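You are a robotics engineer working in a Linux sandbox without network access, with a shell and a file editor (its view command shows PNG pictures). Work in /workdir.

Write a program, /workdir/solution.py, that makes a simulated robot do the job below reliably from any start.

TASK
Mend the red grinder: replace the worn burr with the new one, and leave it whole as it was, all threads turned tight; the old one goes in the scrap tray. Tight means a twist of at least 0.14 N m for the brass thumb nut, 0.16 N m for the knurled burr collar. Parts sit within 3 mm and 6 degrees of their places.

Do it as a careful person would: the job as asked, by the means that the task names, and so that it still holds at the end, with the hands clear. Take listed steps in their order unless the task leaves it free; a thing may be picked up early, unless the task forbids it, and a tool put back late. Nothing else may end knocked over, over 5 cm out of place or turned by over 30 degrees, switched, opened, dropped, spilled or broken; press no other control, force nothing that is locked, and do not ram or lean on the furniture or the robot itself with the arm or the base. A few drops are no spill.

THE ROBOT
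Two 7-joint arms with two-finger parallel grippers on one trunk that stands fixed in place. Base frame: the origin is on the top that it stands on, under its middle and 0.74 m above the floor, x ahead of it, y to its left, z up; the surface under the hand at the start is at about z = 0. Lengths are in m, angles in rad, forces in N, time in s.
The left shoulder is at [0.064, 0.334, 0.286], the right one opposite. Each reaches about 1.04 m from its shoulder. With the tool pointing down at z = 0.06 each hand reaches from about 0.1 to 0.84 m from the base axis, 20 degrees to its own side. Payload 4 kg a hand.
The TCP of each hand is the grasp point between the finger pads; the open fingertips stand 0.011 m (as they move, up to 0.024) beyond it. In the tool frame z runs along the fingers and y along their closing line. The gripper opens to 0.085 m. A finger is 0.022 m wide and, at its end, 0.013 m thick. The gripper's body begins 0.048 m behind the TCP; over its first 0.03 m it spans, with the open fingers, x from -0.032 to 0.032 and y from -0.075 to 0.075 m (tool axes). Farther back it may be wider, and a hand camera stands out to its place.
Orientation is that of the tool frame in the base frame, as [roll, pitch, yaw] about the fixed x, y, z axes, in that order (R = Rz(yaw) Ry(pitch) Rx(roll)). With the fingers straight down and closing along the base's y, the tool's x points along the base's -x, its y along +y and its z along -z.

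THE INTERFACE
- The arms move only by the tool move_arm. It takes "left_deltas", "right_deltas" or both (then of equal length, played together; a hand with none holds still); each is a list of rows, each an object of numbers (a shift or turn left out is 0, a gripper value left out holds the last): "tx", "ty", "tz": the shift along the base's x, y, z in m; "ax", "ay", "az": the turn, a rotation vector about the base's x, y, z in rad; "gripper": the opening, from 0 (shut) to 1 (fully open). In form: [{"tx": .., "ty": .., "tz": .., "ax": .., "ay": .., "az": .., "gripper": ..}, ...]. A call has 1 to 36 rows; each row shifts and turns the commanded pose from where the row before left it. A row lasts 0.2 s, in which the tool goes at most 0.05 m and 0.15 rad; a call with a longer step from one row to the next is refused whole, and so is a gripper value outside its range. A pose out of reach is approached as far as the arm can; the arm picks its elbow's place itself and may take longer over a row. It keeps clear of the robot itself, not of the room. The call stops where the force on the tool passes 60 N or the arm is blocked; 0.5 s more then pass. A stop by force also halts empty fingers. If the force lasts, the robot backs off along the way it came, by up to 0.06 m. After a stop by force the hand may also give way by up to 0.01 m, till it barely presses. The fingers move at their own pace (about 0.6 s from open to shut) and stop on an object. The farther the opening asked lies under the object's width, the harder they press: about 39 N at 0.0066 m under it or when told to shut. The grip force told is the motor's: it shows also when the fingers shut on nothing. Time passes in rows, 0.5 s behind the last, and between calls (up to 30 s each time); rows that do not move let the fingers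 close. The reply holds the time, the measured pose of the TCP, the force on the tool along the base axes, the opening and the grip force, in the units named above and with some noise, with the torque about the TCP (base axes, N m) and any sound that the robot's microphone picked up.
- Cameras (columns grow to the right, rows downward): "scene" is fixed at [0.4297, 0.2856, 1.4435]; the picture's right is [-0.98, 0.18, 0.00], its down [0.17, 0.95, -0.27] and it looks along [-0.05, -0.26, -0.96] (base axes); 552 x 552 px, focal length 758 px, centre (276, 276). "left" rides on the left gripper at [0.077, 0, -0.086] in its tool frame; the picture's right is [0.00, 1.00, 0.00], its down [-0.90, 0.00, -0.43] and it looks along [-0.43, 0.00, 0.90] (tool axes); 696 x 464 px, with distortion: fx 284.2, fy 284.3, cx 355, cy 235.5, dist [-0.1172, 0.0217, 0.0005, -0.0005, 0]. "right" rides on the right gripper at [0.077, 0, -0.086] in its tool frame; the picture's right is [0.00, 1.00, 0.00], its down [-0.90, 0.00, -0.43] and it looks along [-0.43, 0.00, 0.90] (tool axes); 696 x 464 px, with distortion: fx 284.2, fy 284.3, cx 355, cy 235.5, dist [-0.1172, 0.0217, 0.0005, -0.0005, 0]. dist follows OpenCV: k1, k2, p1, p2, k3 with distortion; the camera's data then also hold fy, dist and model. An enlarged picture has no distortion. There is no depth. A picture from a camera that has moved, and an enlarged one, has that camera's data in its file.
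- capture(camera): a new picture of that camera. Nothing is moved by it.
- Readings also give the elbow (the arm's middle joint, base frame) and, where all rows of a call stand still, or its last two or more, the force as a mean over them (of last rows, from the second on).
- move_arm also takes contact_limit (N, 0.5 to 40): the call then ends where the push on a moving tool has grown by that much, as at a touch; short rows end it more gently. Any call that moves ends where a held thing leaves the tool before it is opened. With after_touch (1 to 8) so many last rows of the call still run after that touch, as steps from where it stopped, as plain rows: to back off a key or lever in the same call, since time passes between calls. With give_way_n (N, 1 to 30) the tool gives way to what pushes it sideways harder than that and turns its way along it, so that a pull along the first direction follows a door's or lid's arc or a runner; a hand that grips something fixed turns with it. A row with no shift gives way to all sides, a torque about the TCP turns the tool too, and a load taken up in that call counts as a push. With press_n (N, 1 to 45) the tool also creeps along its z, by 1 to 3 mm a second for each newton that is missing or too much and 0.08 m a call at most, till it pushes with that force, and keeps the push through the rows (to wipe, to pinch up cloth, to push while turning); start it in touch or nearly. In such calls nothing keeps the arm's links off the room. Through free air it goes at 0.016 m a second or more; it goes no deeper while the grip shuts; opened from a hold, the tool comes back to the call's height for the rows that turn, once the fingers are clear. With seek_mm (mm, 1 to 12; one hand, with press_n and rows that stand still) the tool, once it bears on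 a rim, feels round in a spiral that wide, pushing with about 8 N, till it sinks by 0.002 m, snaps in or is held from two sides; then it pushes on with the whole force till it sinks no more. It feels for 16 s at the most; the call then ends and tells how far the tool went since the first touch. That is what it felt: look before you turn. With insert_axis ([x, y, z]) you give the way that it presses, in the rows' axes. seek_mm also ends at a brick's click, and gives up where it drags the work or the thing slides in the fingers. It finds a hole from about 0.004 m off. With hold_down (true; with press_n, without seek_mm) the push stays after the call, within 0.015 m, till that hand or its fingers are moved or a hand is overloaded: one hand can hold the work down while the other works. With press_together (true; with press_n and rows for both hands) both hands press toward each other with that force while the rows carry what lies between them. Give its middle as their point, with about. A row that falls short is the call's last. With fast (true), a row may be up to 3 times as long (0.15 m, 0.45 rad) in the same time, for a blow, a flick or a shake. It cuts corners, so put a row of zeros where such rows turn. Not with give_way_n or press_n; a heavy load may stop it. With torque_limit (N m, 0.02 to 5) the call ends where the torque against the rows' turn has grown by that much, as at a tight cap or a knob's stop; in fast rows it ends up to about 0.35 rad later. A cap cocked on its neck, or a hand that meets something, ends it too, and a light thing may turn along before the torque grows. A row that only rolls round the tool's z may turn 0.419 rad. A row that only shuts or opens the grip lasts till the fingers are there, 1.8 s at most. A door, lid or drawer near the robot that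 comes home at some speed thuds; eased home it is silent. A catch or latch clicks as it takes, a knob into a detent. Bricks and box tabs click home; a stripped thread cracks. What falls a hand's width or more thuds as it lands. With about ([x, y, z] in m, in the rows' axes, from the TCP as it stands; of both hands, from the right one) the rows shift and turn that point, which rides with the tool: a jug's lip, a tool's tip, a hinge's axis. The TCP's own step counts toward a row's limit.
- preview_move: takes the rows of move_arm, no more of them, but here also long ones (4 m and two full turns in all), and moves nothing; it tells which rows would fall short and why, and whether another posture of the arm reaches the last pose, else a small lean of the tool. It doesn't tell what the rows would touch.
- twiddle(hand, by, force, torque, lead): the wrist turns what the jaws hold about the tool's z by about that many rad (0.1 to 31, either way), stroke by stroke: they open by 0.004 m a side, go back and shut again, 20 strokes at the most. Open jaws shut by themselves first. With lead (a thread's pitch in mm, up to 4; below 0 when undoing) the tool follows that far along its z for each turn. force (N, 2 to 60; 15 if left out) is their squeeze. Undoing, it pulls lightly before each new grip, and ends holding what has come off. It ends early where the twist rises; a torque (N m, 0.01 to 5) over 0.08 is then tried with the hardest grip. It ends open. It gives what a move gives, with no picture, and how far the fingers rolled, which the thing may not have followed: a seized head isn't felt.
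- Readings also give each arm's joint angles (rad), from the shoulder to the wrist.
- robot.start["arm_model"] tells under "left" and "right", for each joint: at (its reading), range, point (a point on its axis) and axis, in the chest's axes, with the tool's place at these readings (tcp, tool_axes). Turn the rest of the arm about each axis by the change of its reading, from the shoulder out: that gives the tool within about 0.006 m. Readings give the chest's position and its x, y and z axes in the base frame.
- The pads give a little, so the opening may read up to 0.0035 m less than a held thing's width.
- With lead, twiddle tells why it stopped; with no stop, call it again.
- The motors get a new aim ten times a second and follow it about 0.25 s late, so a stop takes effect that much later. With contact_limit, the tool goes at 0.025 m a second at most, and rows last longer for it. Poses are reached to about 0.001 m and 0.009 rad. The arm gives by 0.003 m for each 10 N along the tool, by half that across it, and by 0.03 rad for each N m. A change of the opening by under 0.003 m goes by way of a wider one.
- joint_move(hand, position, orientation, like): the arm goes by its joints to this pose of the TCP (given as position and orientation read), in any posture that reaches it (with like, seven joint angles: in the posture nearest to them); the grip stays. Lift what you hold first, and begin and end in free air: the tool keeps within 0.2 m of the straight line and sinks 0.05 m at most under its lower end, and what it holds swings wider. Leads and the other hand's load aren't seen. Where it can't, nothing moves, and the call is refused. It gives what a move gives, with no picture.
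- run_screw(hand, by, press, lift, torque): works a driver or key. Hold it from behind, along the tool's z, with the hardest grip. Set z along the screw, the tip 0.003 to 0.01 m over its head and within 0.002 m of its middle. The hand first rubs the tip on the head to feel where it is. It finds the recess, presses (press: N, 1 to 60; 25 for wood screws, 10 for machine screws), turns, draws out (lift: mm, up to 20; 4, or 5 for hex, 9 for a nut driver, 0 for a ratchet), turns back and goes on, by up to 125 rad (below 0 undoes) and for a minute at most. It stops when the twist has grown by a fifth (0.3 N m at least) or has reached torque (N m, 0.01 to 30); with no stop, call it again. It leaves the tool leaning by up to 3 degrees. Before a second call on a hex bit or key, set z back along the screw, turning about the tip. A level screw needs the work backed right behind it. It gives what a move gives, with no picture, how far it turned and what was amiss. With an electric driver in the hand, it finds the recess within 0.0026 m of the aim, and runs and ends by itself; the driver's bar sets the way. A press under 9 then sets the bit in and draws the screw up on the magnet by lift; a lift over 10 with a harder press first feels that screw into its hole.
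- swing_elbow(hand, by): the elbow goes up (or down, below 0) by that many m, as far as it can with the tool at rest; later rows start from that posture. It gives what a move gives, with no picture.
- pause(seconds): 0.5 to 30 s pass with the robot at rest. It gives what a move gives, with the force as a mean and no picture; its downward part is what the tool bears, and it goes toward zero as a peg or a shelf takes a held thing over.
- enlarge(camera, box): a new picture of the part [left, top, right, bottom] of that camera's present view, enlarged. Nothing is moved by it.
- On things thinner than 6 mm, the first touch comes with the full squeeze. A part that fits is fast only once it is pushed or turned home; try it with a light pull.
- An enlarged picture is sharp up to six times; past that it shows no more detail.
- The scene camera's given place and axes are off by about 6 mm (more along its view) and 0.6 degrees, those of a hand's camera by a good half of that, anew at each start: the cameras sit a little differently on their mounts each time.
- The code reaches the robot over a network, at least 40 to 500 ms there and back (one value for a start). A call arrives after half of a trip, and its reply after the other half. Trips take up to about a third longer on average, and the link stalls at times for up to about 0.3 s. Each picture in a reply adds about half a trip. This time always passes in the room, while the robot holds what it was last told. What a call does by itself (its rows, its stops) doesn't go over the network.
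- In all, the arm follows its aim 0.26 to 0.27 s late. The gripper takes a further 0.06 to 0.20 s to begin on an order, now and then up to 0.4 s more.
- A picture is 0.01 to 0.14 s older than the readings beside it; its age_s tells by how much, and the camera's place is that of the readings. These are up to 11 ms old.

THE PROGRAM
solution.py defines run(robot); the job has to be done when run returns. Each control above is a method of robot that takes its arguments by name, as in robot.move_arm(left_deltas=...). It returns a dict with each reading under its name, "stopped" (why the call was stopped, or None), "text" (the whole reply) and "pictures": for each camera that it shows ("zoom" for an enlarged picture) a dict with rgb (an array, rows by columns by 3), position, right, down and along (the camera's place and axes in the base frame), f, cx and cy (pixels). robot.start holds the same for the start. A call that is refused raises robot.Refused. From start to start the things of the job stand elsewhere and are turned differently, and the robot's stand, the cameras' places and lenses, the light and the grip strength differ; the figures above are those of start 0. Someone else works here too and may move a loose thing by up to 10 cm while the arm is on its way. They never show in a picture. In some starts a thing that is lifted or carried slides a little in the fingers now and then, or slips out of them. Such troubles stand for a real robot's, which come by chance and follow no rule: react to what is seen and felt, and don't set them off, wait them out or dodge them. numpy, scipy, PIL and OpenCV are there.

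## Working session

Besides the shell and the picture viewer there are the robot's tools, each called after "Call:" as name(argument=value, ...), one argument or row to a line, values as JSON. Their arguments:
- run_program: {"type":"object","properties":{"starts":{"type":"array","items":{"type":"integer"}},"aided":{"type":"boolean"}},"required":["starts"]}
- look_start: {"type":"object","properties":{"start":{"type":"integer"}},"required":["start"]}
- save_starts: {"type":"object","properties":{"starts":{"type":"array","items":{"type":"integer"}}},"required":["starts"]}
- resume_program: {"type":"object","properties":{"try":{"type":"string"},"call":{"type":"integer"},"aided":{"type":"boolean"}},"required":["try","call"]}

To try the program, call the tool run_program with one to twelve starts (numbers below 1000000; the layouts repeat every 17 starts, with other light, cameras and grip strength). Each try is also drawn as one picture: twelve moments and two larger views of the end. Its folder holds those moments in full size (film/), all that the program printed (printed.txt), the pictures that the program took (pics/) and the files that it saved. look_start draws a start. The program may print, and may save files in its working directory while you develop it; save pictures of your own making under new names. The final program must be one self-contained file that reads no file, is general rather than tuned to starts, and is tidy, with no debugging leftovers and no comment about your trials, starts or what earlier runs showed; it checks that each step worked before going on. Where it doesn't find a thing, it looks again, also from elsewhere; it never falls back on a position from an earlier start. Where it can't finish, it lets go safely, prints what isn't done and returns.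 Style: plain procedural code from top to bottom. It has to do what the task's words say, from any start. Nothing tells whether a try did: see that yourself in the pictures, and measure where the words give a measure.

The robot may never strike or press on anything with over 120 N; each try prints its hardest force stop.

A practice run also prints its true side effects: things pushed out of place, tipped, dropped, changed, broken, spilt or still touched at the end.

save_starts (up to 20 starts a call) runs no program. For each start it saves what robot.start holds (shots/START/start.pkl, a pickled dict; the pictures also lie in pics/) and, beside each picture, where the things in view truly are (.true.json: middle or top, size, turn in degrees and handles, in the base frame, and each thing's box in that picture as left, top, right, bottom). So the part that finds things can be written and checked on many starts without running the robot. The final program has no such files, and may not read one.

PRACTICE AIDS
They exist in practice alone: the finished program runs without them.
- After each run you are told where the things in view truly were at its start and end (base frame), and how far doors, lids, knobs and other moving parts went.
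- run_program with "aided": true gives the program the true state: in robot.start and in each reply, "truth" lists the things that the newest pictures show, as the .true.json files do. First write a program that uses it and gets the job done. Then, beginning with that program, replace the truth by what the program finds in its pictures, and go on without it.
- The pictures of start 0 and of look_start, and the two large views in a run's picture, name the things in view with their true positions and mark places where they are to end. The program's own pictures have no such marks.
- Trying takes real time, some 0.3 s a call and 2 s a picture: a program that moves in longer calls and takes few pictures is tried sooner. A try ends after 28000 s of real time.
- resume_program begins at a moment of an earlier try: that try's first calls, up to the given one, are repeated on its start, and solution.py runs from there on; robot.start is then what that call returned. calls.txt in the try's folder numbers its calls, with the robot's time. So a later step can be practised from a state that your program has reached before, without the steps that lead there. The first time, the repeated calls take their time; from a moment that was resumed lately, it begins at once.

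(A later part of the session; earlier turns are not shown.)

Call:
run_program(
  starts=[1],
  aided=true,
)

```text
start 1: the program ran to its end; ended at 18 s after 20 calls; force stops 0; side effects: none; picture: runs/002_start1/film.png
truly, at the start (base frame, m): red grinder middle [0.481, -0.116, 0.093], turned 146.0 degrees; new burr middle [0.277, -0.029, 0.012], turned 162.0 degrees; bean funnel middle [0.463, -0.142, 0.223], turned 146.0 degrees; brass thumb nut middle [0.463, -0.142, 0.183], turned 146.0 degrees; knurled burr collar middle [0.463, -0.142, 0.173], turned 146.0 degrees; scrap top [0.191, 0.134, 0.004], turned 135.0 degrees
truly, at the end (base frame, m): red grinder middle [0.481, -0.116, 0.093], turned 146.0 degrees; new burr middle [0.277, -0.029, 0.012], turned 162.0 degrees; bean funnel middle [0.463, -0.142, 0.223], turned 146.0 degrees; brass thumb nut middle [0.463, -0.142, 0.183], turned 146.0 degrees; knurled burr collar middle [0.463, -0.142, 0.173], turned 146.0 degrees; scrap top [0.191, 0.134, 0.004], turned 135.0 degrees; scrap tray middle [0.191, 0.134, 0.014], turned 135.0 degrees
l's z of: [0.175, -6.283]
chest position: [0.0001, -0.0001, 0.2858]
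chest axes: [[1.0, 0.0001, 0.0], [-0.0001, 1.0, 0.0], [0.0, 0.0, 1.0]] dict_keys([])
time_s: 6.1
left_position: [0.2983, 0.3006, 0.4003]
left_orientation: [3.141, 0.0, -3.141]
left_force: [0.1, -1.0, 0.4]
left_ft_torque: [-0.02, -0.05, 0.02]
left_opening: 0.0852
left_grasp_force: 0.0
left_joint angles: [0.368, -0.187, 0.194, 1.723, 0.035, 1.602, 2.965]
left_elbow: [-0.0112, 0.3624, 0.6983]
right_position: [0.463, -0.143, 0.4]
right_orientation: [-3.142, 0.0, -3.142]
right_force: [0.3, -0.2, 0.5]
right_ft_torque: [0.02, 0.02, 0.01]
right_opening: 0.0851
right_grasp_force: 0.0
right_joint angles: [0.974, 0.379, 0.876, 1.201, -0.29, 1.686, 2.972]
right_elbow: [0.1558, -0.2015, 0.6752]
right joints allow a turn about the tool's z of: [6.283, -0.175]
chest position: [0.0001, -0.0001, 0.2858]
chest axes: [[1.0, 0.0, 0.0], [0.0, 1.0, 0.0], [0.0, 0.0, 1.0]]
time_s: 8.5
left_position: [0.2983, 0.3007, 0.4003]
left_orientation: [3.141, 0.0, -3.141]
left_force: [0.3, -0.4, -0.4]
left_ft_torque: [0.0, 0.02, -0.01]
left_opening: 0.0852
left_grasp_force: 0.0
left_joint angles: [0.368, -0.187, 0.194, 1.723, 0.035, 1.602, 2.965]
left_elbow: [-0.0112, 0.3624, 0.6983]
right_position: [0.4629, -0.1397, 0.3]
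right_orientation: [-3.142, 0.0, -3.142]
right_force: [-0.9, 0.1, -0.6]
right_ft_torque: [-0.01, 0.03, 0.02]
right_opening: 0.0851
right_grasp_force: 0.1
right_joint angles: [0.956, 0.393, 0.768, 1.487, -0.274, 1.374, 2.967]
right_elbow: [0.1625, -0.1997, 0.6736]
right joints allow a turn about the tool's z of: [6.283, -0.175]
chest position: [0.0001, -0.0001, 0.2858]
chest axes: [[1.0, 0.0, 0.0], [0.0, 1.0, 0.0], [0.0, 0.0, 1.0]]
time_s: 9.9
left_position: [0.2983, 0.3006, 0.4004]
left_orientation: [3.141, 0.002, -3.141]
left_force: [0.2, -0.7, -0.1]
left_ft_torque: [-0.03, 0.07, -0.01]
left_opening: 0.0852
left_grasp_force: 0.2
left_joint angles: [0.368, -0.187, 0.192, 1.723, 0.037, 1.602, 2.964]
left_elbow: [-0.0109, 0.3629, 0.7008]
right_position: [0.5405, -0.1442, 0.301]
right_orientation: [-3.14, -0.003, -3.141]
right_force: [-0.3, -0.2, 0.3]
right_ft_torque: [0.03, -0.01, -0.03]
right_opening: 0.0851
right_grasp_force: 0.0
right_joint angles: [0.709, 0.546, 0.62, 1.215, -0.307, 1.477, 3.011]
right_elbow: [0.2302, -0.1895, 0.6446]
right joints allow a turn about the tool's z of: [6.283, -0.175]
chest position: [0.0001, -0.0001, 0.2858]
chest axes: [[1.0, 0.0, 0.0], [0.0, 1.0, 0.0], [0.0, 0.0, 1.0]]
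```

```bash
cd /workdir; ls -R runs | head -80; cat runs/002_start1/calls.txt; head -c 5000 runs/002_start1/printed.txt
```

```text
runs:
002_start1

runs/002_start1:
calls.txt
film
film.png
pics
printed.txt
solution.py

runs/002_start1/film:
00_0s.png
01_0s.png
02_6s.png
03_6s.png
04_6s.png
05_6s.png
06_13s.png
07_13s.png
08_13s.png
09_13s.png
10_18s.png
11_18s.png

runs/002_start1/pics:
000_left.json
000_left.png
000_right.json
000_right.png
000_scene.json
000_scene.png
001_zoom.json
001_zoom.png
002_zoom.json
002_zoom.png
003_zoom.json
003_zoom.png
004_zoom.json
004_zoom.png
005_zoom.json
005_zoom.png
009_right.json
009_right.png
011_right.json
011_right.png
013_right.json
013_right.png
014_zoom.json
014_zoom.png
018_right.json
018_right.png
019_zoom.json
019_zoom.png
021_right.json
021_right.png
022_zoom.json
022_zoom.png
1 0.1 s enlarge
2 0.5 s enlarge
3 0.8 s enlarge
4 1.0 s enlarge
5 1.4 s enlarge
6 3.4 s move_arm
7 6.1 s move_arm
8 6.3 s capture
9 8.5 s move_arm
10 8.7 s capture
11 9.9 s move_arm
12 10.2 s capture
13 10.4 s enlarge
14 13.0 s move_arm
15 14.9 s move_arm
16 15.1 s capture
17 15.5 s enlarge
18 16.9 s move_arm
19 17.1 s capture
20 17.4 s enlarge
[{'name': 'red grinder', 'centre': [0.481, -0.116, 0.093], 'size': [0.12, 0.187, 0.186], 'yaw': 146.0, 'tilt': 0, 'foot_top_z': [0.0, 0.186]}, {'name': 'new burr', 'centre': [0.277, -0.029, 0.012], 'size': [0.034, 0.034, 0.024], 'yaw': 162.0, 'tilt': 0, 'foot_top_z': [0.0, 0.024]}, {'name': 'bean funnel', 'centre': [0.463, -0.142, 0.223], 'size': [0.06, 0.06, 0.056], 'yaw': 146.0, 'tilt': 0, 'foot_top_z': [0.195, 0.251]}, {'name': 'brass thumb nut', 'centre': [0.463, -0.142, 0.183], 'size': [0.021, 0.021, 0.015], 'yaw': 146.0, 'tilt': 0, 'foot_top_z': [0.176, 0.191]}, {'name': 'knurled burr collar', 'centre':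 [0.463, -0.142, 0.173], 'size': [0.06, 0.06, 0.066], 'yaw': 146.0, 'tilt': 0, 'foot_top_z': [0.14, 0.206]}, {'name': 'scrap', 'top': [0.191, 0.134, 0.004], 'size': [0.124, 0.094], 'yaw': 135.0}]
2.51 times; it has an f, cx and cy of its own dict_keys(['stopped', 'text', '2.51 times; it has an f, cx and cy of its own', 'truth', 'pictures']) {'position': array([0.7795, 0.0934, 1.1519]), 'right': array([-0.6361,  0.7716,  0.    ]), 'down': array([ 0.7027,  0.5793, -0.4132]), 'along': array([-0.3188, -0.2628, -0.9107]), 'f': 1300.7, 'cx': 617.2, 'cy': 441.6, 'age_s': 0.069}
time_s: 3.4
left_position: [0.298, 0.3015, 0.4003]
left_orientation: [-3.136, 0.002, -3.142]
left_force: [-0.7, 0.4, -0.5]
left_ft_torque: [-0.01, -0.05, 0.02]
left_opening: 0.0852
left_grasp_force: 0.1
left_joint angles: [0.367, -0.19, 0.197, 1.724, 0.033, 1.6, 2.971]
left_elbow: [-0.0124, 0.3644, 0.6977]
right_position: [0.2865, -0.2436, 0.4339]
right_orientation: [-3.142, 0.0, -3.142]
right_force: [-0.2, 0.1, -0.8]
right_ft_torque: [0.0, 0.0, -0.01]
right_opening: 0.0851
right_grasp_force: 0.1
right_joint angles: [1.41, -0.283, 0.724, 1.62, 0.187, 1.733, 2.466]
right_elbow: [0.0488, -0.4425, 0.6912]
left joints allow a turn about the tool's z of: [0.175, -6.283]
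chest position: [0.0001, -0.0001, 0.2858]
chest axes: [[1.0, 0.0001, 0.0], [-0.0001, 1.0, 0.0], [0.0, 0.0, 1.0]] dict_keys([])
time_s: 6.1
left_position: [0.2983, 0.3006, 0.4003]
left_orientation: [3.141, 0.0, -3.141]
left_force: [0.1, -1.0, 0.4]
left_ft_torque: [-0.02, -0.05, 0.02]
left_opening: 0.0852
left_grasp_force: 0.0
left_joint angles: [0.368, -0.187, 0.194, 1.723, 0.035, 1.602, 2.965]
left_elbow: [-0.0112, 0.3624, 0.6983]
right_position: [0.463, -0.143, 0.4]
right_orientation: [-3.142, 0.0, -3.142]
right_force: [0.3, -0.2, 0.5]
right_ft_torque: [0.02, 0.02, 0.01]
right_opening: 0.0851
right_grasp_force: 0.0
right_joint angles: [0.974, 0.379, 0.876, 1.201, -0.29, 1.686, 2.972]
right_elbow: [0.1558, -0.2015, 0.6752]
right joints allow a turn about the tool's z of: [6.283, -0.175]
chest position: [0.0001, -0.0001, 0.2858]
chest axes: [[1.0, 0.0, 0.0], [0.0, 1.0, 0.0], [0.0, 0.0, 1.0]]
time_s: 8.5
left_position: [0.2983, 0.3007, 0.4003]
left_orientation: [3.141, 0.0, -3.141]
left_force: [0.3, -0.4, -0.4]
left_ft_torque: [0.0, 0.02, -0.01]
left_opening: 0.0852
left_grasp_force: 0.0
left_joint angles: [0.368, -0.187, 0.194, 1.723, 0.035, 1.602, 2.965]
left_elbow: [-0.0112, 0.3624, 0.6983]
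right_position: [0.4629, -0.1397, 0.3]
right_orientation: [-3.142, 0.0, -3.142]
right_force: [-0.9, 0.1, -0.6]
right_ft_torque: [-0.01, 0.03, 0.02]
right_opening: 0.0851
right_grasp_force: 0.1
right_joint angles: [0.956, 0.393, 0.768, 1.487, -0.274, 1.374, 2.967]
right_elbow: [0.1625, -0.1997, 0.6736]
right joints allow a turn about the tool's z of: [6.283, -0.175]
chest position: [0.0001, -0.0001, 0.2858]
chest axes: [[1.0, 0.0, 0.0], [0.0, 1.0, 0.0], [0.0, 0.0, 1.0]]
time_s: 9.9
left_position: [0.2983, 0.3006, 0.4004]
left_orientation: [3.141, 0.002, -3.141]
left_force: [0.2, -0.7, -0.1]
left_ft_torque: [-0.03, 0.07, -0.01]
left_opening: 0.0852
left_grasp_force: 0.2
left_joint angles: [0.368, -0.187, 0.192, 1.723, 0.037, 1.602, 2.964]
left_elbow: [-0.0109, 0.3629, 0.7008]
right_position: [0.5405, -0.1442, 0.301]
right_orientation: [-3.14, -0.003, -3.141]
right_force: [-0.3, -0.2, 0.3]
right_ft_torque: [0.03, -0.01, -0.03]
right_opening: 0.0851
right_grasp_force: 0.0
right_joint angles: [0.709, 0.546, 0.62, 1.215, -0.307, 1.477, 3.011]
right_elbow: [0.2302, -0.1895, 0.6446]
right joints allow a turn about the tool's z of: [6.283, -0.175]
chest position: [0.0001, -0.0001, 0.2858]
chest axes: [[1.0, 0.0, 0.0], [0.0, 1.0, 0.0], [0.0, 0.0, 1.0]]
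```

View /workdir/runs/002_start1/film.png

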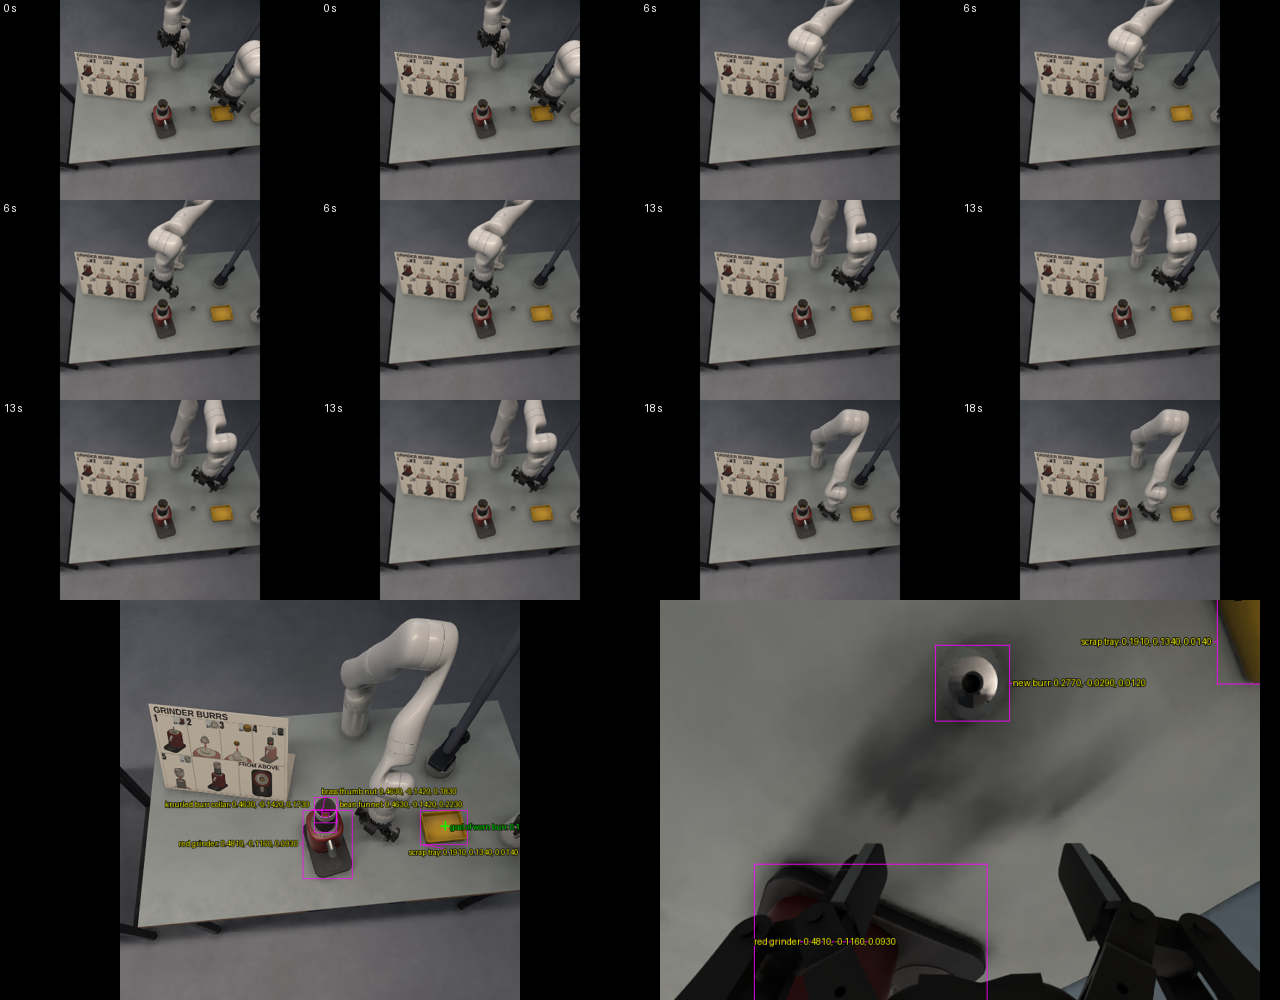

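```bash
cd /workdir; cat > mont.py <<'EOF'
import sys,cv2,numpy as np,os
def mont(files,out,cols=3,w=600):
    ims=[]
    for f in files:
        im=cv2.imread(f) if isinstance(f,str) else f
        s=w/im.shape[1]; im=cv2.resize(im,None,fx=s,fy=s,interpolation=cv2.INTER_AREA if s<1 else cv2.INTER_CUBIC)
        im=im[:,:w]
        if isinstance(f,str): cv2.putText(im,os.path.basename(f)[:-4],(5,18),0,0.6,(0,255,255),2)
        ims.append(im)
    rows=[]
    for i in range(0,len(ims),cols):
        r=ims[i:i+cols]; h=max(x.shape[0] for x in r)
        row=np.zeros((h,w*cols,3),np.uint8)
        for j,x in enumerate(r): row[:x.shape[0],j*w:j*w+x.shape[1]]=x
        rows.append(row)
    cv2.imwrite(out,np.vstack(rows))
if __name__=='__main__':
    mont(sys.argv[4:],sys.argv[1],int(sys.argv[2]),int(sys.argv[3]))
EOF
P=runs/002_start1/pics; python3 mont.py v/a.png 2 750 $P/00[2-5]_zoom.png; python3 mont.py v/b.png 3 600 $P/009_right.png $P/01*.png $P/02*.png; cat $P/014_zoom.json; python3 -c "
import cv2;print(cv2.imread('$P/014_zoom.png').shape,cv2.imread('$P/022_zoom.png').shape)"
```

```text
{"position": [0.4639, -0.1443, 0.3876], "right": [0.0006, 1.0, 0.0016], "down": [0.9024, -0.0012, 0.4309], "along": [0.4309, 0.0012, -0.9024], "f": 654.5, "cx": 347.6, "cy": 541.6, "age_s": 0.073}(460, 696, 3) (460, 696, 3)
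```

View /workdir/v/a.png

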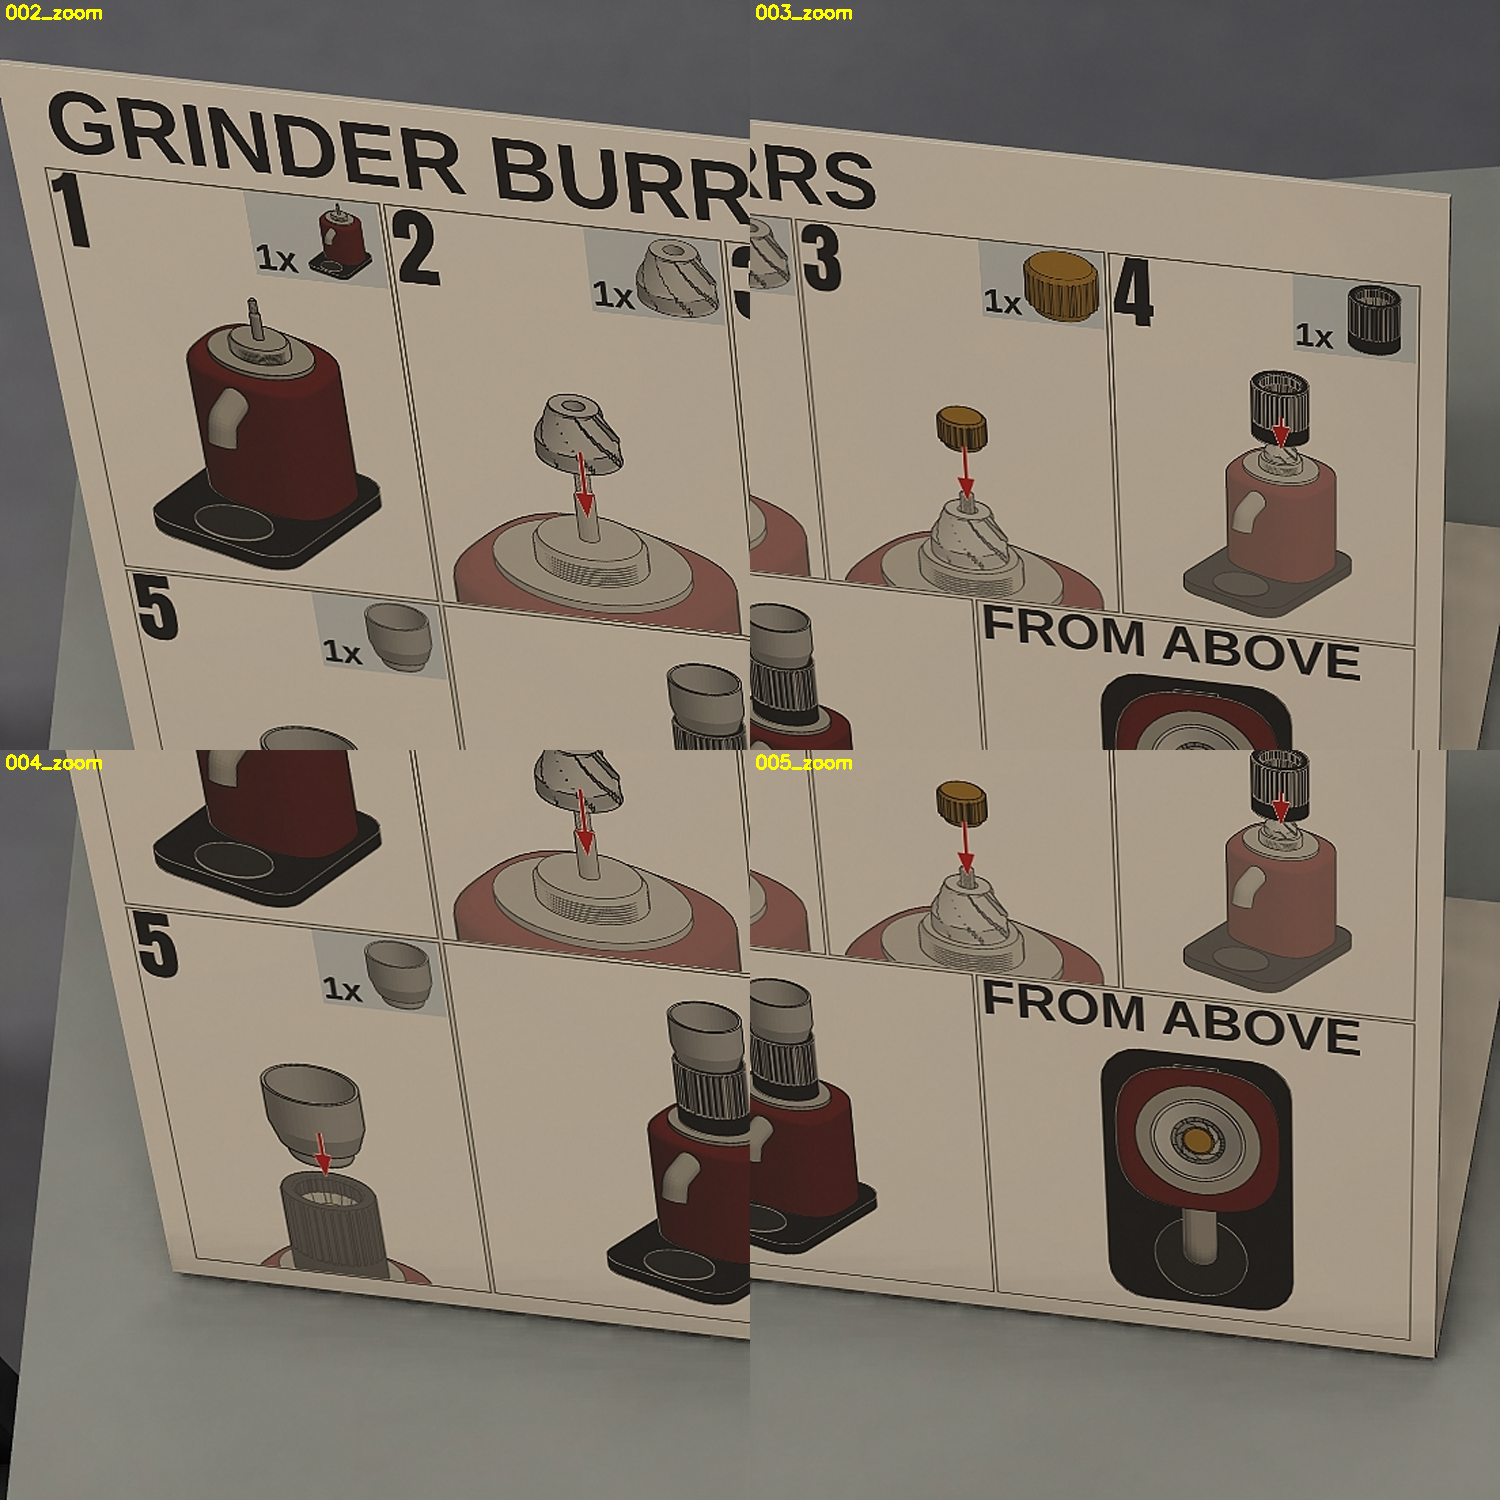

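View /workdir/v/b.png

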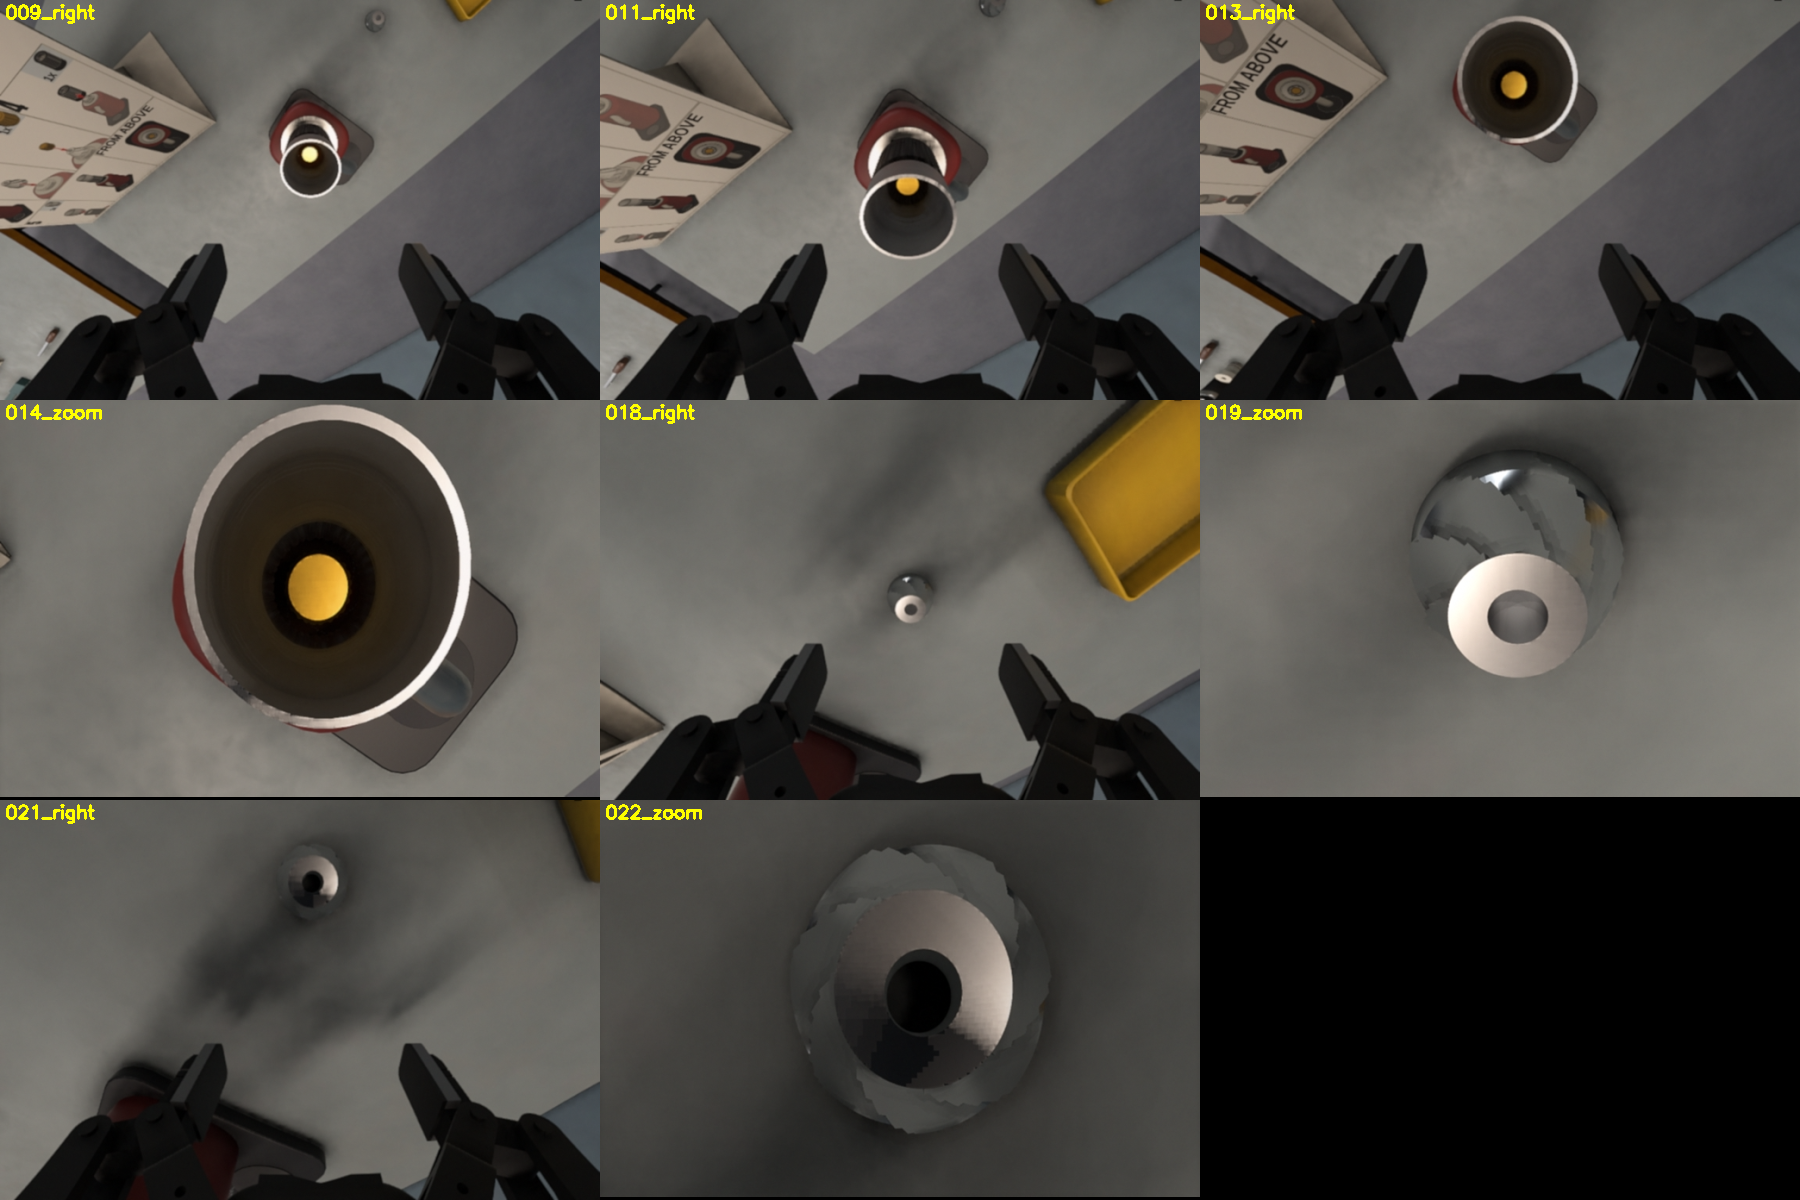

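```bash
cd /workdir; cat > lib0.py <<'EOF'
import numpy as np, cv2, pickle
from scipy.spatial.transform import Rotation as Rot
S={}
def note(r):
    S['r']=r
    return r
def pose(h):
    r=S['r']
    return np.array(r[h+'_position']), Rot.from_euler('xyz',r[h+'_orientation'])
def down(yaw=0.0):
    return Rot.from_euler('z',yaw)*Rot.from_matrix(np.diag([-1.,1,-1]))
def show(tag,r,h='right'):
    extra=[l for l in r['text'].split('\n') if not l.startswith(('left_','right_','chest','time_s'))]
    yaw=(Rot.from_euler('xyz',r[h+'_orientation'])*down().inv()).as_rotvec()
    print(tag,'t',r['time_s'],'p',r[h+'_position'],'w',np.round(yaw,3),'F',r[h+'_force'],'M',r[h+'_ft_torque'],'o',r[h+'_opening'],r[h+'_grasp_force'],'j7',r[h+'_joint angles'][6],r['stopped'],extra)
    return r
def go(robot,h,p,R=None,grip=None,step=0.04,**kw):
    p0,R0=pose(h)
    if R is None: R=R0
    d=np.array(p)-p0; w=(R*R0.inv()).as_rotvec()
    n=max(1,int(np.ceil(max(np.linalg.norm(d)/step,np.linalg.norm(w)/0.14))))
    row=dict(tx=d[0]/n,ty=d[1]/n,tz=d[2]/n,ax=w[0]/n,ay=w[1]/n,az=w[2]/n)
    row={k:float(v) for k,v in row.items()}
    if grip is not None: row['gripper']=grip
    while n>0:
        k=min(n,36); n-=k
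        r=note(robot.move_arm(**{h+'_deltas':[row]*k},**kw))
        if r['stopped']: break
    return r
def grip(robot,h,g):
    return note(robot.move_arm(**{h+'_deltas':[dict(gripper=g),{},{}]}))
def truth(r):
    t=r['truth']
    return {x['name']:x for x in t}
def tr(robot,*names,cam='scene'):
    T=truth(robot.capture(camera=cam))
    for n in T:
        if any(k in n for k in names): print('   ',n,T[n].get('centre'),T[n]['yaw'],T[n].get('tilt'),T[n].get('foot_top_z'))
    return T
EOF
cat lib0.py > solution.py; cat >> solution.py <<'EOF'
def run(robot):
    note(robot.start)
    T=truth(robot.start)
    g=np.array(T['bean funnel']['centre'])
    h='right'
    R=down(-np.pi/2)
    go(robot,'left',[0.3,0.3,0.4])
    show('over',go(robot,h,[g[0],g[1],0.32],R))
    show('at',go(robot,h,[g[0],g[1],0.243],R))
    show('at',go(robot,h,[g[0],g[1],0.243],R))
    show('grip',grip(robot,h,0.6))
    robot.capture(camera=h)
    show('up',go(robot,h,[g[0],g[1],0.30],R,step=0.01))
    show('pause',note(robot.pause(seconds=0.5)))
    tr(robot,'funnel',cam=h)
    f=[0.28,-0.2]
    show('mv',go(robot,h,[f[0],f[1],0.30],R))
    show('mv',go(robot,h,[f[0],f[1],0.06],R))
    show('touch',go(robot,h,[f[0],f[1],0.04],R,step=0.002,contact_limit=3))
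    show('open',grip(robot,h,1))
    show('mv',go(robot,h,[f[0],f[1],0.30],R))
    tr(robot,'funnel',cam=h)
    show('over',go(robot,h,[g[0],g[1],0.27],R))
    robot.capture(camera=h)
    show('at',go(robot,h,[g[0],g[1],0.195],R))
    show('at',go(robot,h,[g[0],g[1],0.195],R))
    show('grip',grip(robot,h,0.0))
    tr(robot,'collar',cam=h)
    for i in range(8):
        show('turn',note(robot.move_arm(right_deltas=[dict(az=0.03)]*2+[{}]*3)))
    tr(robot,'collar','grinder',cam=h)
    r=show('tw',note(robot.twiddle(hand=h,by=-6.28,force=30,lead=-1.5)))
    print(r['text'])
    tr(robot,'collar','grinder',cam=h)
    r=show('tw',note(robot.twiddle(hand=h,by=-25,force=30,lead=-1.5)))
    tr(robot,'collar','grinder',cam=h)
EOF
```

```text
(no output)
```

Call:
run_program(
  starts=[1],
  aided=true,
)

```text
start 1: the program ran to its end; ended at 164 s after 34 calls; force stops 0; side effects: gr collar is still touched; picture: runs/003_start1/film.png
truly, at the start (base frame, m): red grinder middle [0.481, -0.116, 0.093], turned 146.0 degrees; new burr middle [0.277, -0.029, 0.012], turned 162.0 degrees; bean funnel middle [0.463, -0.142, 0.223], turned 146.0 degrees; brass thumb nut middle [0.463, -0.142, 0.183], turned 146.0 degrees; knurled burr collar middle [0.463, -0.142, 0.173], turned 146.0 degrees; scrap top [0.191, 0.134, 0.004], turned 135.0 degrees
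truly, at the end (base frame, m): red grinder middle [0.481, -0.116, 0.093], turned 146.0 degrees; new burr middle [0.277, -0.029, 0.012], turned 162.0 degrees; bean funnel middle [0.282, -0.199, 0.028], turned 146.0 degrees; brass thumb nut middle [0.463, -0.142, 0.183], turned 146.0 degrees; knurled burr collar middle [0.463, -0.142, 0.181], turned -68.0 degrees; scrap top [0.191, 0.134, 0.004], turned 135.0 degrees; leaflet middle [0.478, -0.546, 0.133], turned 122.0 degrees; scrap tray middle [0.191, 0.134, 0.014], turned 135.0 degrees
t 40.2 p [0.4637, -0.1425, 0.1952] w [ 3.000e-03  1.000e-03 -1.278e+00] F [2.1, 2.1, 0.1] M [0.02, 0.09, -0.2] o 0.0596 41.7 j7 1.808 None ["right joints allow a turn about the tool's z of: [5.585, -2.618]"]
turn t 41.9 p [0.4637, -0.1425, 0.1952] w [ 3.000e-03  1.000e-03 -1.213e+00] F [3.3, 3.6, 0.0] M [-0.08, 0.1, -0.05] o 0.0596 41.9 j7 1.862 None ["right joints allow a turn about the tool's z of: [5.585, -2.618]"]
turn t 43.7 p [0.4637, -0.1425, 0.1952] w [ 1.000e-03  2.000e-03 -1.159e+00] F [4.6, 1.8, 0.4] M [-0.04, 0.1, -0.1] o 0.0596 41.6 j7 1.908 None ["right joints allow a turn about the tool's z of: [5.76, -2.618]"]
turn t 45.5 p [0.4638, -0.1425, 0.1952] w [ 1.000e-03  2.000e-03 -1.093e+00] F [4.8, 2.8, 0.3] M [0.0, 0.09, -0.05] o 0.0596 42.2 j7 1.963 None ["right joints allow a turn about the tool's z of: [5.76, -2.443]"]
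    red grinder [0.481, -0.116, 0.093] 146.0 0 [0.0, 0.186]
    knurled burr collar [0.463, -0.142, 0.173] 173.0 0 [0.14, 0.206]
tw t 88.1 p [0.4638, -0.1426, 0.1968] w [ 0.002  0.005 -1.102] F [0.5, -0.5, 0.4] M [-0.02, -0.02, 0.0] o 0.0752 0.0 j7 1.309 None ['fingers rolled: -6.283', 'strokes: 4']
time_s: 88.1
left_position: [0.2982, 0.3007, 0.4]
left_orientation: [3.142, 0.0, -3.141]
left_force: [-0.1, 0.2, -0.1]
left_mean force: [0.02, 0.08, -0.04]
left_ft_torque: [0.02, -0.02, 0.02]
left_opening: 0.0852
left_grasp_force: 0.1
left_joint angles: [0.368, -0.187, 0.192, 1.724, 0.035, 1.602, 2.964]
left_elbow: [-0.0096, 0.3618, 0.7]
right_position: [0.4638, -0.1426, 0.1968]
right_orientation: [-3.141, -0.005, 2.04]
right_force: [0.5, -0.5, 0.4]
right_mean force: [-0.17, 0.15, -0.1]
right_ft_torque: [-0.02, -0.02, 0.0]
right_opening: 0.0752
right_grasp_force: 0.0
right_joint angles: [0.01, 0.513, -0.623, 1.663, 0.326, 1.073, 1.309]
right_elbow: [0.2666, -0.3348, 0.653]
chest position: [0.0001, -0.0001, 0.2858]
chest axes: [[1.0, 0.0, 0.0], [0.0, 1.0, 0.0], [0.0, 0.0, 1.0]]
fingers rolled: -6.283
strokes: 4
    red grinder [0.481, -0.116, 0.093] 146.0 0 [0.0, 0.186]
    knurled burr collar [0.463, -0.142, 0.175] 173.0 0 [0.142, 0.208]
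tw t 163.5 p [0.4634, -0.1423, 0.2049] w [ 0.003 -0.003  0.992] F [0.3, 0.2, -2.3] M [0.0, -0.01, -0.04] o 0.0594 41.7 j7 2.95 it has come off its thread and is still held ['fingers rolled: -14.661', 'strokes: 6', 'stopped: it has come off its thread and is still held']
    red grinder [0.481, -0.116, 0.093] 146.0 0 [0.0, 0.186]
    knurled burr collar [0.463, -0.142, 0.181] -68.0 0 [0.147, 0.214]
```

```bash
cd /workdir; head -24 runs/003_start1/printed.txt | cut -c1-220; P=runs/003_start1/pics; ls $P/*.png; python3 mont.py v/b.png 3 600 $(ls $P/*.png | grep -v 000_)
```

```text
over t 5.3 p [0.464, -0.1432, 0.3194] w [ 1.000e-03 -1.000e-03 -1.575e+00] F [-0.4, -0.1, -0.6] M [-0.02, -0.03, -0.01] o 0.0851 0.0 j7 1.51 None ["right joints allow a turn about the tool's z of: [5.061, -1.745]"]
at t 6.5 p [0.4607, -0.1394, 0.2437] w [-1.000e-03  1.000e-03 -1.564e+00] F [-0.3, -0.4, 0.0] M [0.02, 0.0, 0.01] o 0.0851 0.0 j7 1.567 None ["right joints allow a turn about the tool's z of: [5.236, -1.745]"]
at t 7.5 p [0.4634, -0.1426, 0.2429] w [-1.000e-03  1.000e-03 -1.573e+00] F [0.2, 0.4, 0.2] M [-0.03, 0.0, -0.03] o 0.0851 0.3 j7 1.569 None ["right joints allow a turn about the tool's z of: [5.236, -1.745]"]
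grip t 9.8 p [0.4634, -0.1425, 0.243] w [-1.000e-03  1.000e-03 -1.573e+00] F [0.7, 0.7, -0.4] M [0.02, 0.04, 0.0] o 0.0589 41.3 j7 1.569 None ["right joints allow a turn about the tool's z of: [5.236, -1.745]"]
up t 12.0 p [0.4633, -0.143, 0.3009] w [ 2.000e-03  1.000e-03 -1.573e+00] F [-0.2, -1.3, -0.4] M [0.01, 0.01, 0.0] o 0.0589 41.2 j7 1.52 None ["right joints allow a turn about the tool's z of: [5.061, -1.745]"]
pause t 13.2 p [0.4635, -0.1429, 0.3014] w [-1.000e-03  1.000e-03 -1.573e+00] F [-0.3, 0.6, -0.8] M [0.04, -0.04, -0.03] o 0.0589 40.7 j7 1.52 None []
    bean funnel [0.463, -0.142, 0.282] 146.0 0 [0.254, 0.31]
mv t 15.5 p [0.2784, -0.1986, 0.2989] w [ 1.000e-03 -1.000e-03 -1.573e+00] F [-0.1, 1.1, -0.7] M [-0.07, -0.03, -0.02] o 0.0589 41.0 j7 0.785 None ["right joints allow a turn about the tool's z of: [4.014, -3.491]"]
mv t 17.5 p [0.2801, -0.2001, 0.0618] w [ 0.004 -0.002 -1.573] F [-0.4, 0.8, 0.4] M [-0.01, -0.02, 0.0] o 0.0589 41.0 j7 1.724 None ["right joints allow a turn about the tool's z of: [5.585, -3.491]"]
touch t 19.8 p [0.2815, -0.2006, 0.0478] w [ 1.000e-03 -1.000e-03 -1.573e+00] F [-0.4, -0.4, 1.2] M [-0.01, 0.02, 0.01] o 0.0589 40.7 j7 1.789 stopped in row 8 (right hand): the force on the tool changed by as much as wa
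open t 21.5 p [0.2822, -0.2002, 0.0478] w [ 1.000e-03 -1.000e-03 -1.564e+00] F [0.4, -0.9, -0.2] M [0.01, 0.04, 0.03] o 0.0853 0.1 j7 1.791 None ["right joints allow a turn about the tool's z of: [5.585, -3.316]"]
mv t 23.6 p [0.2787, -0.2014, 0.2988] w [ 0.004  0.004 -1.573] F [0.8, -0.6, -0.5] M [-0.03, 0.03, 0.01] o 0.0853 0.0 j7 0.866 None ["right joints allow a turn about the tool's z of: [4.014, -3.491]"]
    bean funnel [0.282, -0.199, 0.028] 146.0 0 [0.0, 0.056]
over t 26.4 p [0.4636, -0.1417, 0.2707] w [-7.000e-03 -1.000e-03 -1.571e+00] F [0.2, 0.9, 0.2] M [-0.01, -0.04, 0.0] o 0.0853 0.0 j7 1.477 None ["right joints allow a turn about the tool's z of: [5.236, -1.745]"]
at t 28.7 p [0.4646, -0.1399, 0.1948] w [-0.000e+00 -1.000e-03 -1.571e+00] F [0.0, 0.2, 0.5] M [0.01, 0.03, -0.02] o 0.0853 0.3 j7 1.546 None ["right joints allow a turn about the tool's z of: [5.236, -2.967]"]
at t 29.6 p [0.463, -0.1428, 0.1946] w [-0.000e+00 -1.000e-03 -1.571e+00] F [0.3, 1.3, 0.3] M [-0.04, 0.0, -0.05] o 0.0853 0.1 j7 1.55 None ["right joints allow a turn about the tool's z of: [5.236, -2.967]"]
grip t 31.3 p [0.4635, -0.1427, 0.195] w [ 1.000e-03 -1.000e-03 -1.571e+00] F [2.3, 1.6, -0.1] M [0.03, 0.05, -0.01] o 0.0596 41.6 j7 1.548 None ["right joints allow a turn about the tool's z of: [5.236, -2.967]"]
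    knurled burr collar [0.464, -0.142, 0.173] 146.0 0 [0.14, 0.206]
turn t 33.3 p [0.4635, -0.1427, 0.195] w [ 1.000e-03 -1.000e-03 -1.526e+00] F [2.9, 0.5, 0.8] M [-0.05, 0.06, -0.23] o 0.0596 41.8 j7 1.587 None ["right joints allow a turn about the tool's z of: [5.236, -2.967]"]
turn t 35.1 p [0.4635, -0.1425, 0.1951] w [ 1.000e-03 -1.000e-03 -1.459e+00] F [2.7, 1.9, 0.7] M [0.0, 0.11, -0.26] o 0.0596 41.5 j7 1.642 None ["right joints allow a turn about the tool's z of: [5.411, -2.793]"]
turn t 36.8 p [0.4635, -0.1425, 0.1951] w [ 3.000e-03  1.000e-03 -1.397e+00] F [3.9, 2.0, -0.7] M [0.0, 0.09, -0.24] o 0.0596 42.1 j7 1.709 None ["right joints allow a turn about the tool's z of: [5.411, -2.793]"]
turn t 38.5 p [0.4636, -0.1425, 0.1951] w [ 3.000e-03  1.000e-03 -1.339e+00] F [4.8, 2.7, -0.5] M [0.0, 0.1, -0.23] o 0.0596 41.6 j7 1.758 None ["right joints allow a turn about the tool's z of: [5.585, -2.793]"]
turn t 40.2 p [0.4637, -0.1425, 0.1952] w [ 3.000e-03  1.000e-03 -1.278e+00] F [2.1, 2.1, 0.1] M [0.02, 0.09, -0.2] o 0.0596 41.7 j7 1.808 None ["right joints allow a turn about the tool's z of: [5.585, -2.618]"]
turn t 41.9 p [0.4637, -0.1425, 0.1952] w [ 3.000e-03  1.000e-03 -1.213e+00] F [3.3, 3.6, 0.0] M [-0.08, 0.1, -0.05] o 0.0596 41.9 j7 1.862 None ["right joints allow a turn about the tool's z of: [5.585, -2.618]"]
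runs/003_start1/pics/000_left.png
runs/003_start1/pics/000_right.png
runs/003_start1/pics/000_scene.png
runs/003_start1/pics/007_right.png
runs/003_start1/pics/011_right.png
runs/003_start1/pics/019_right.png
runs/003_start1/pics/021_right.png
runs/003_start1/pics/026_right.png
runs/003_start1/pics/038_right.png
runs/003_start1/pics/041_right.png
runs/003_start1/pics/044_right.png
```

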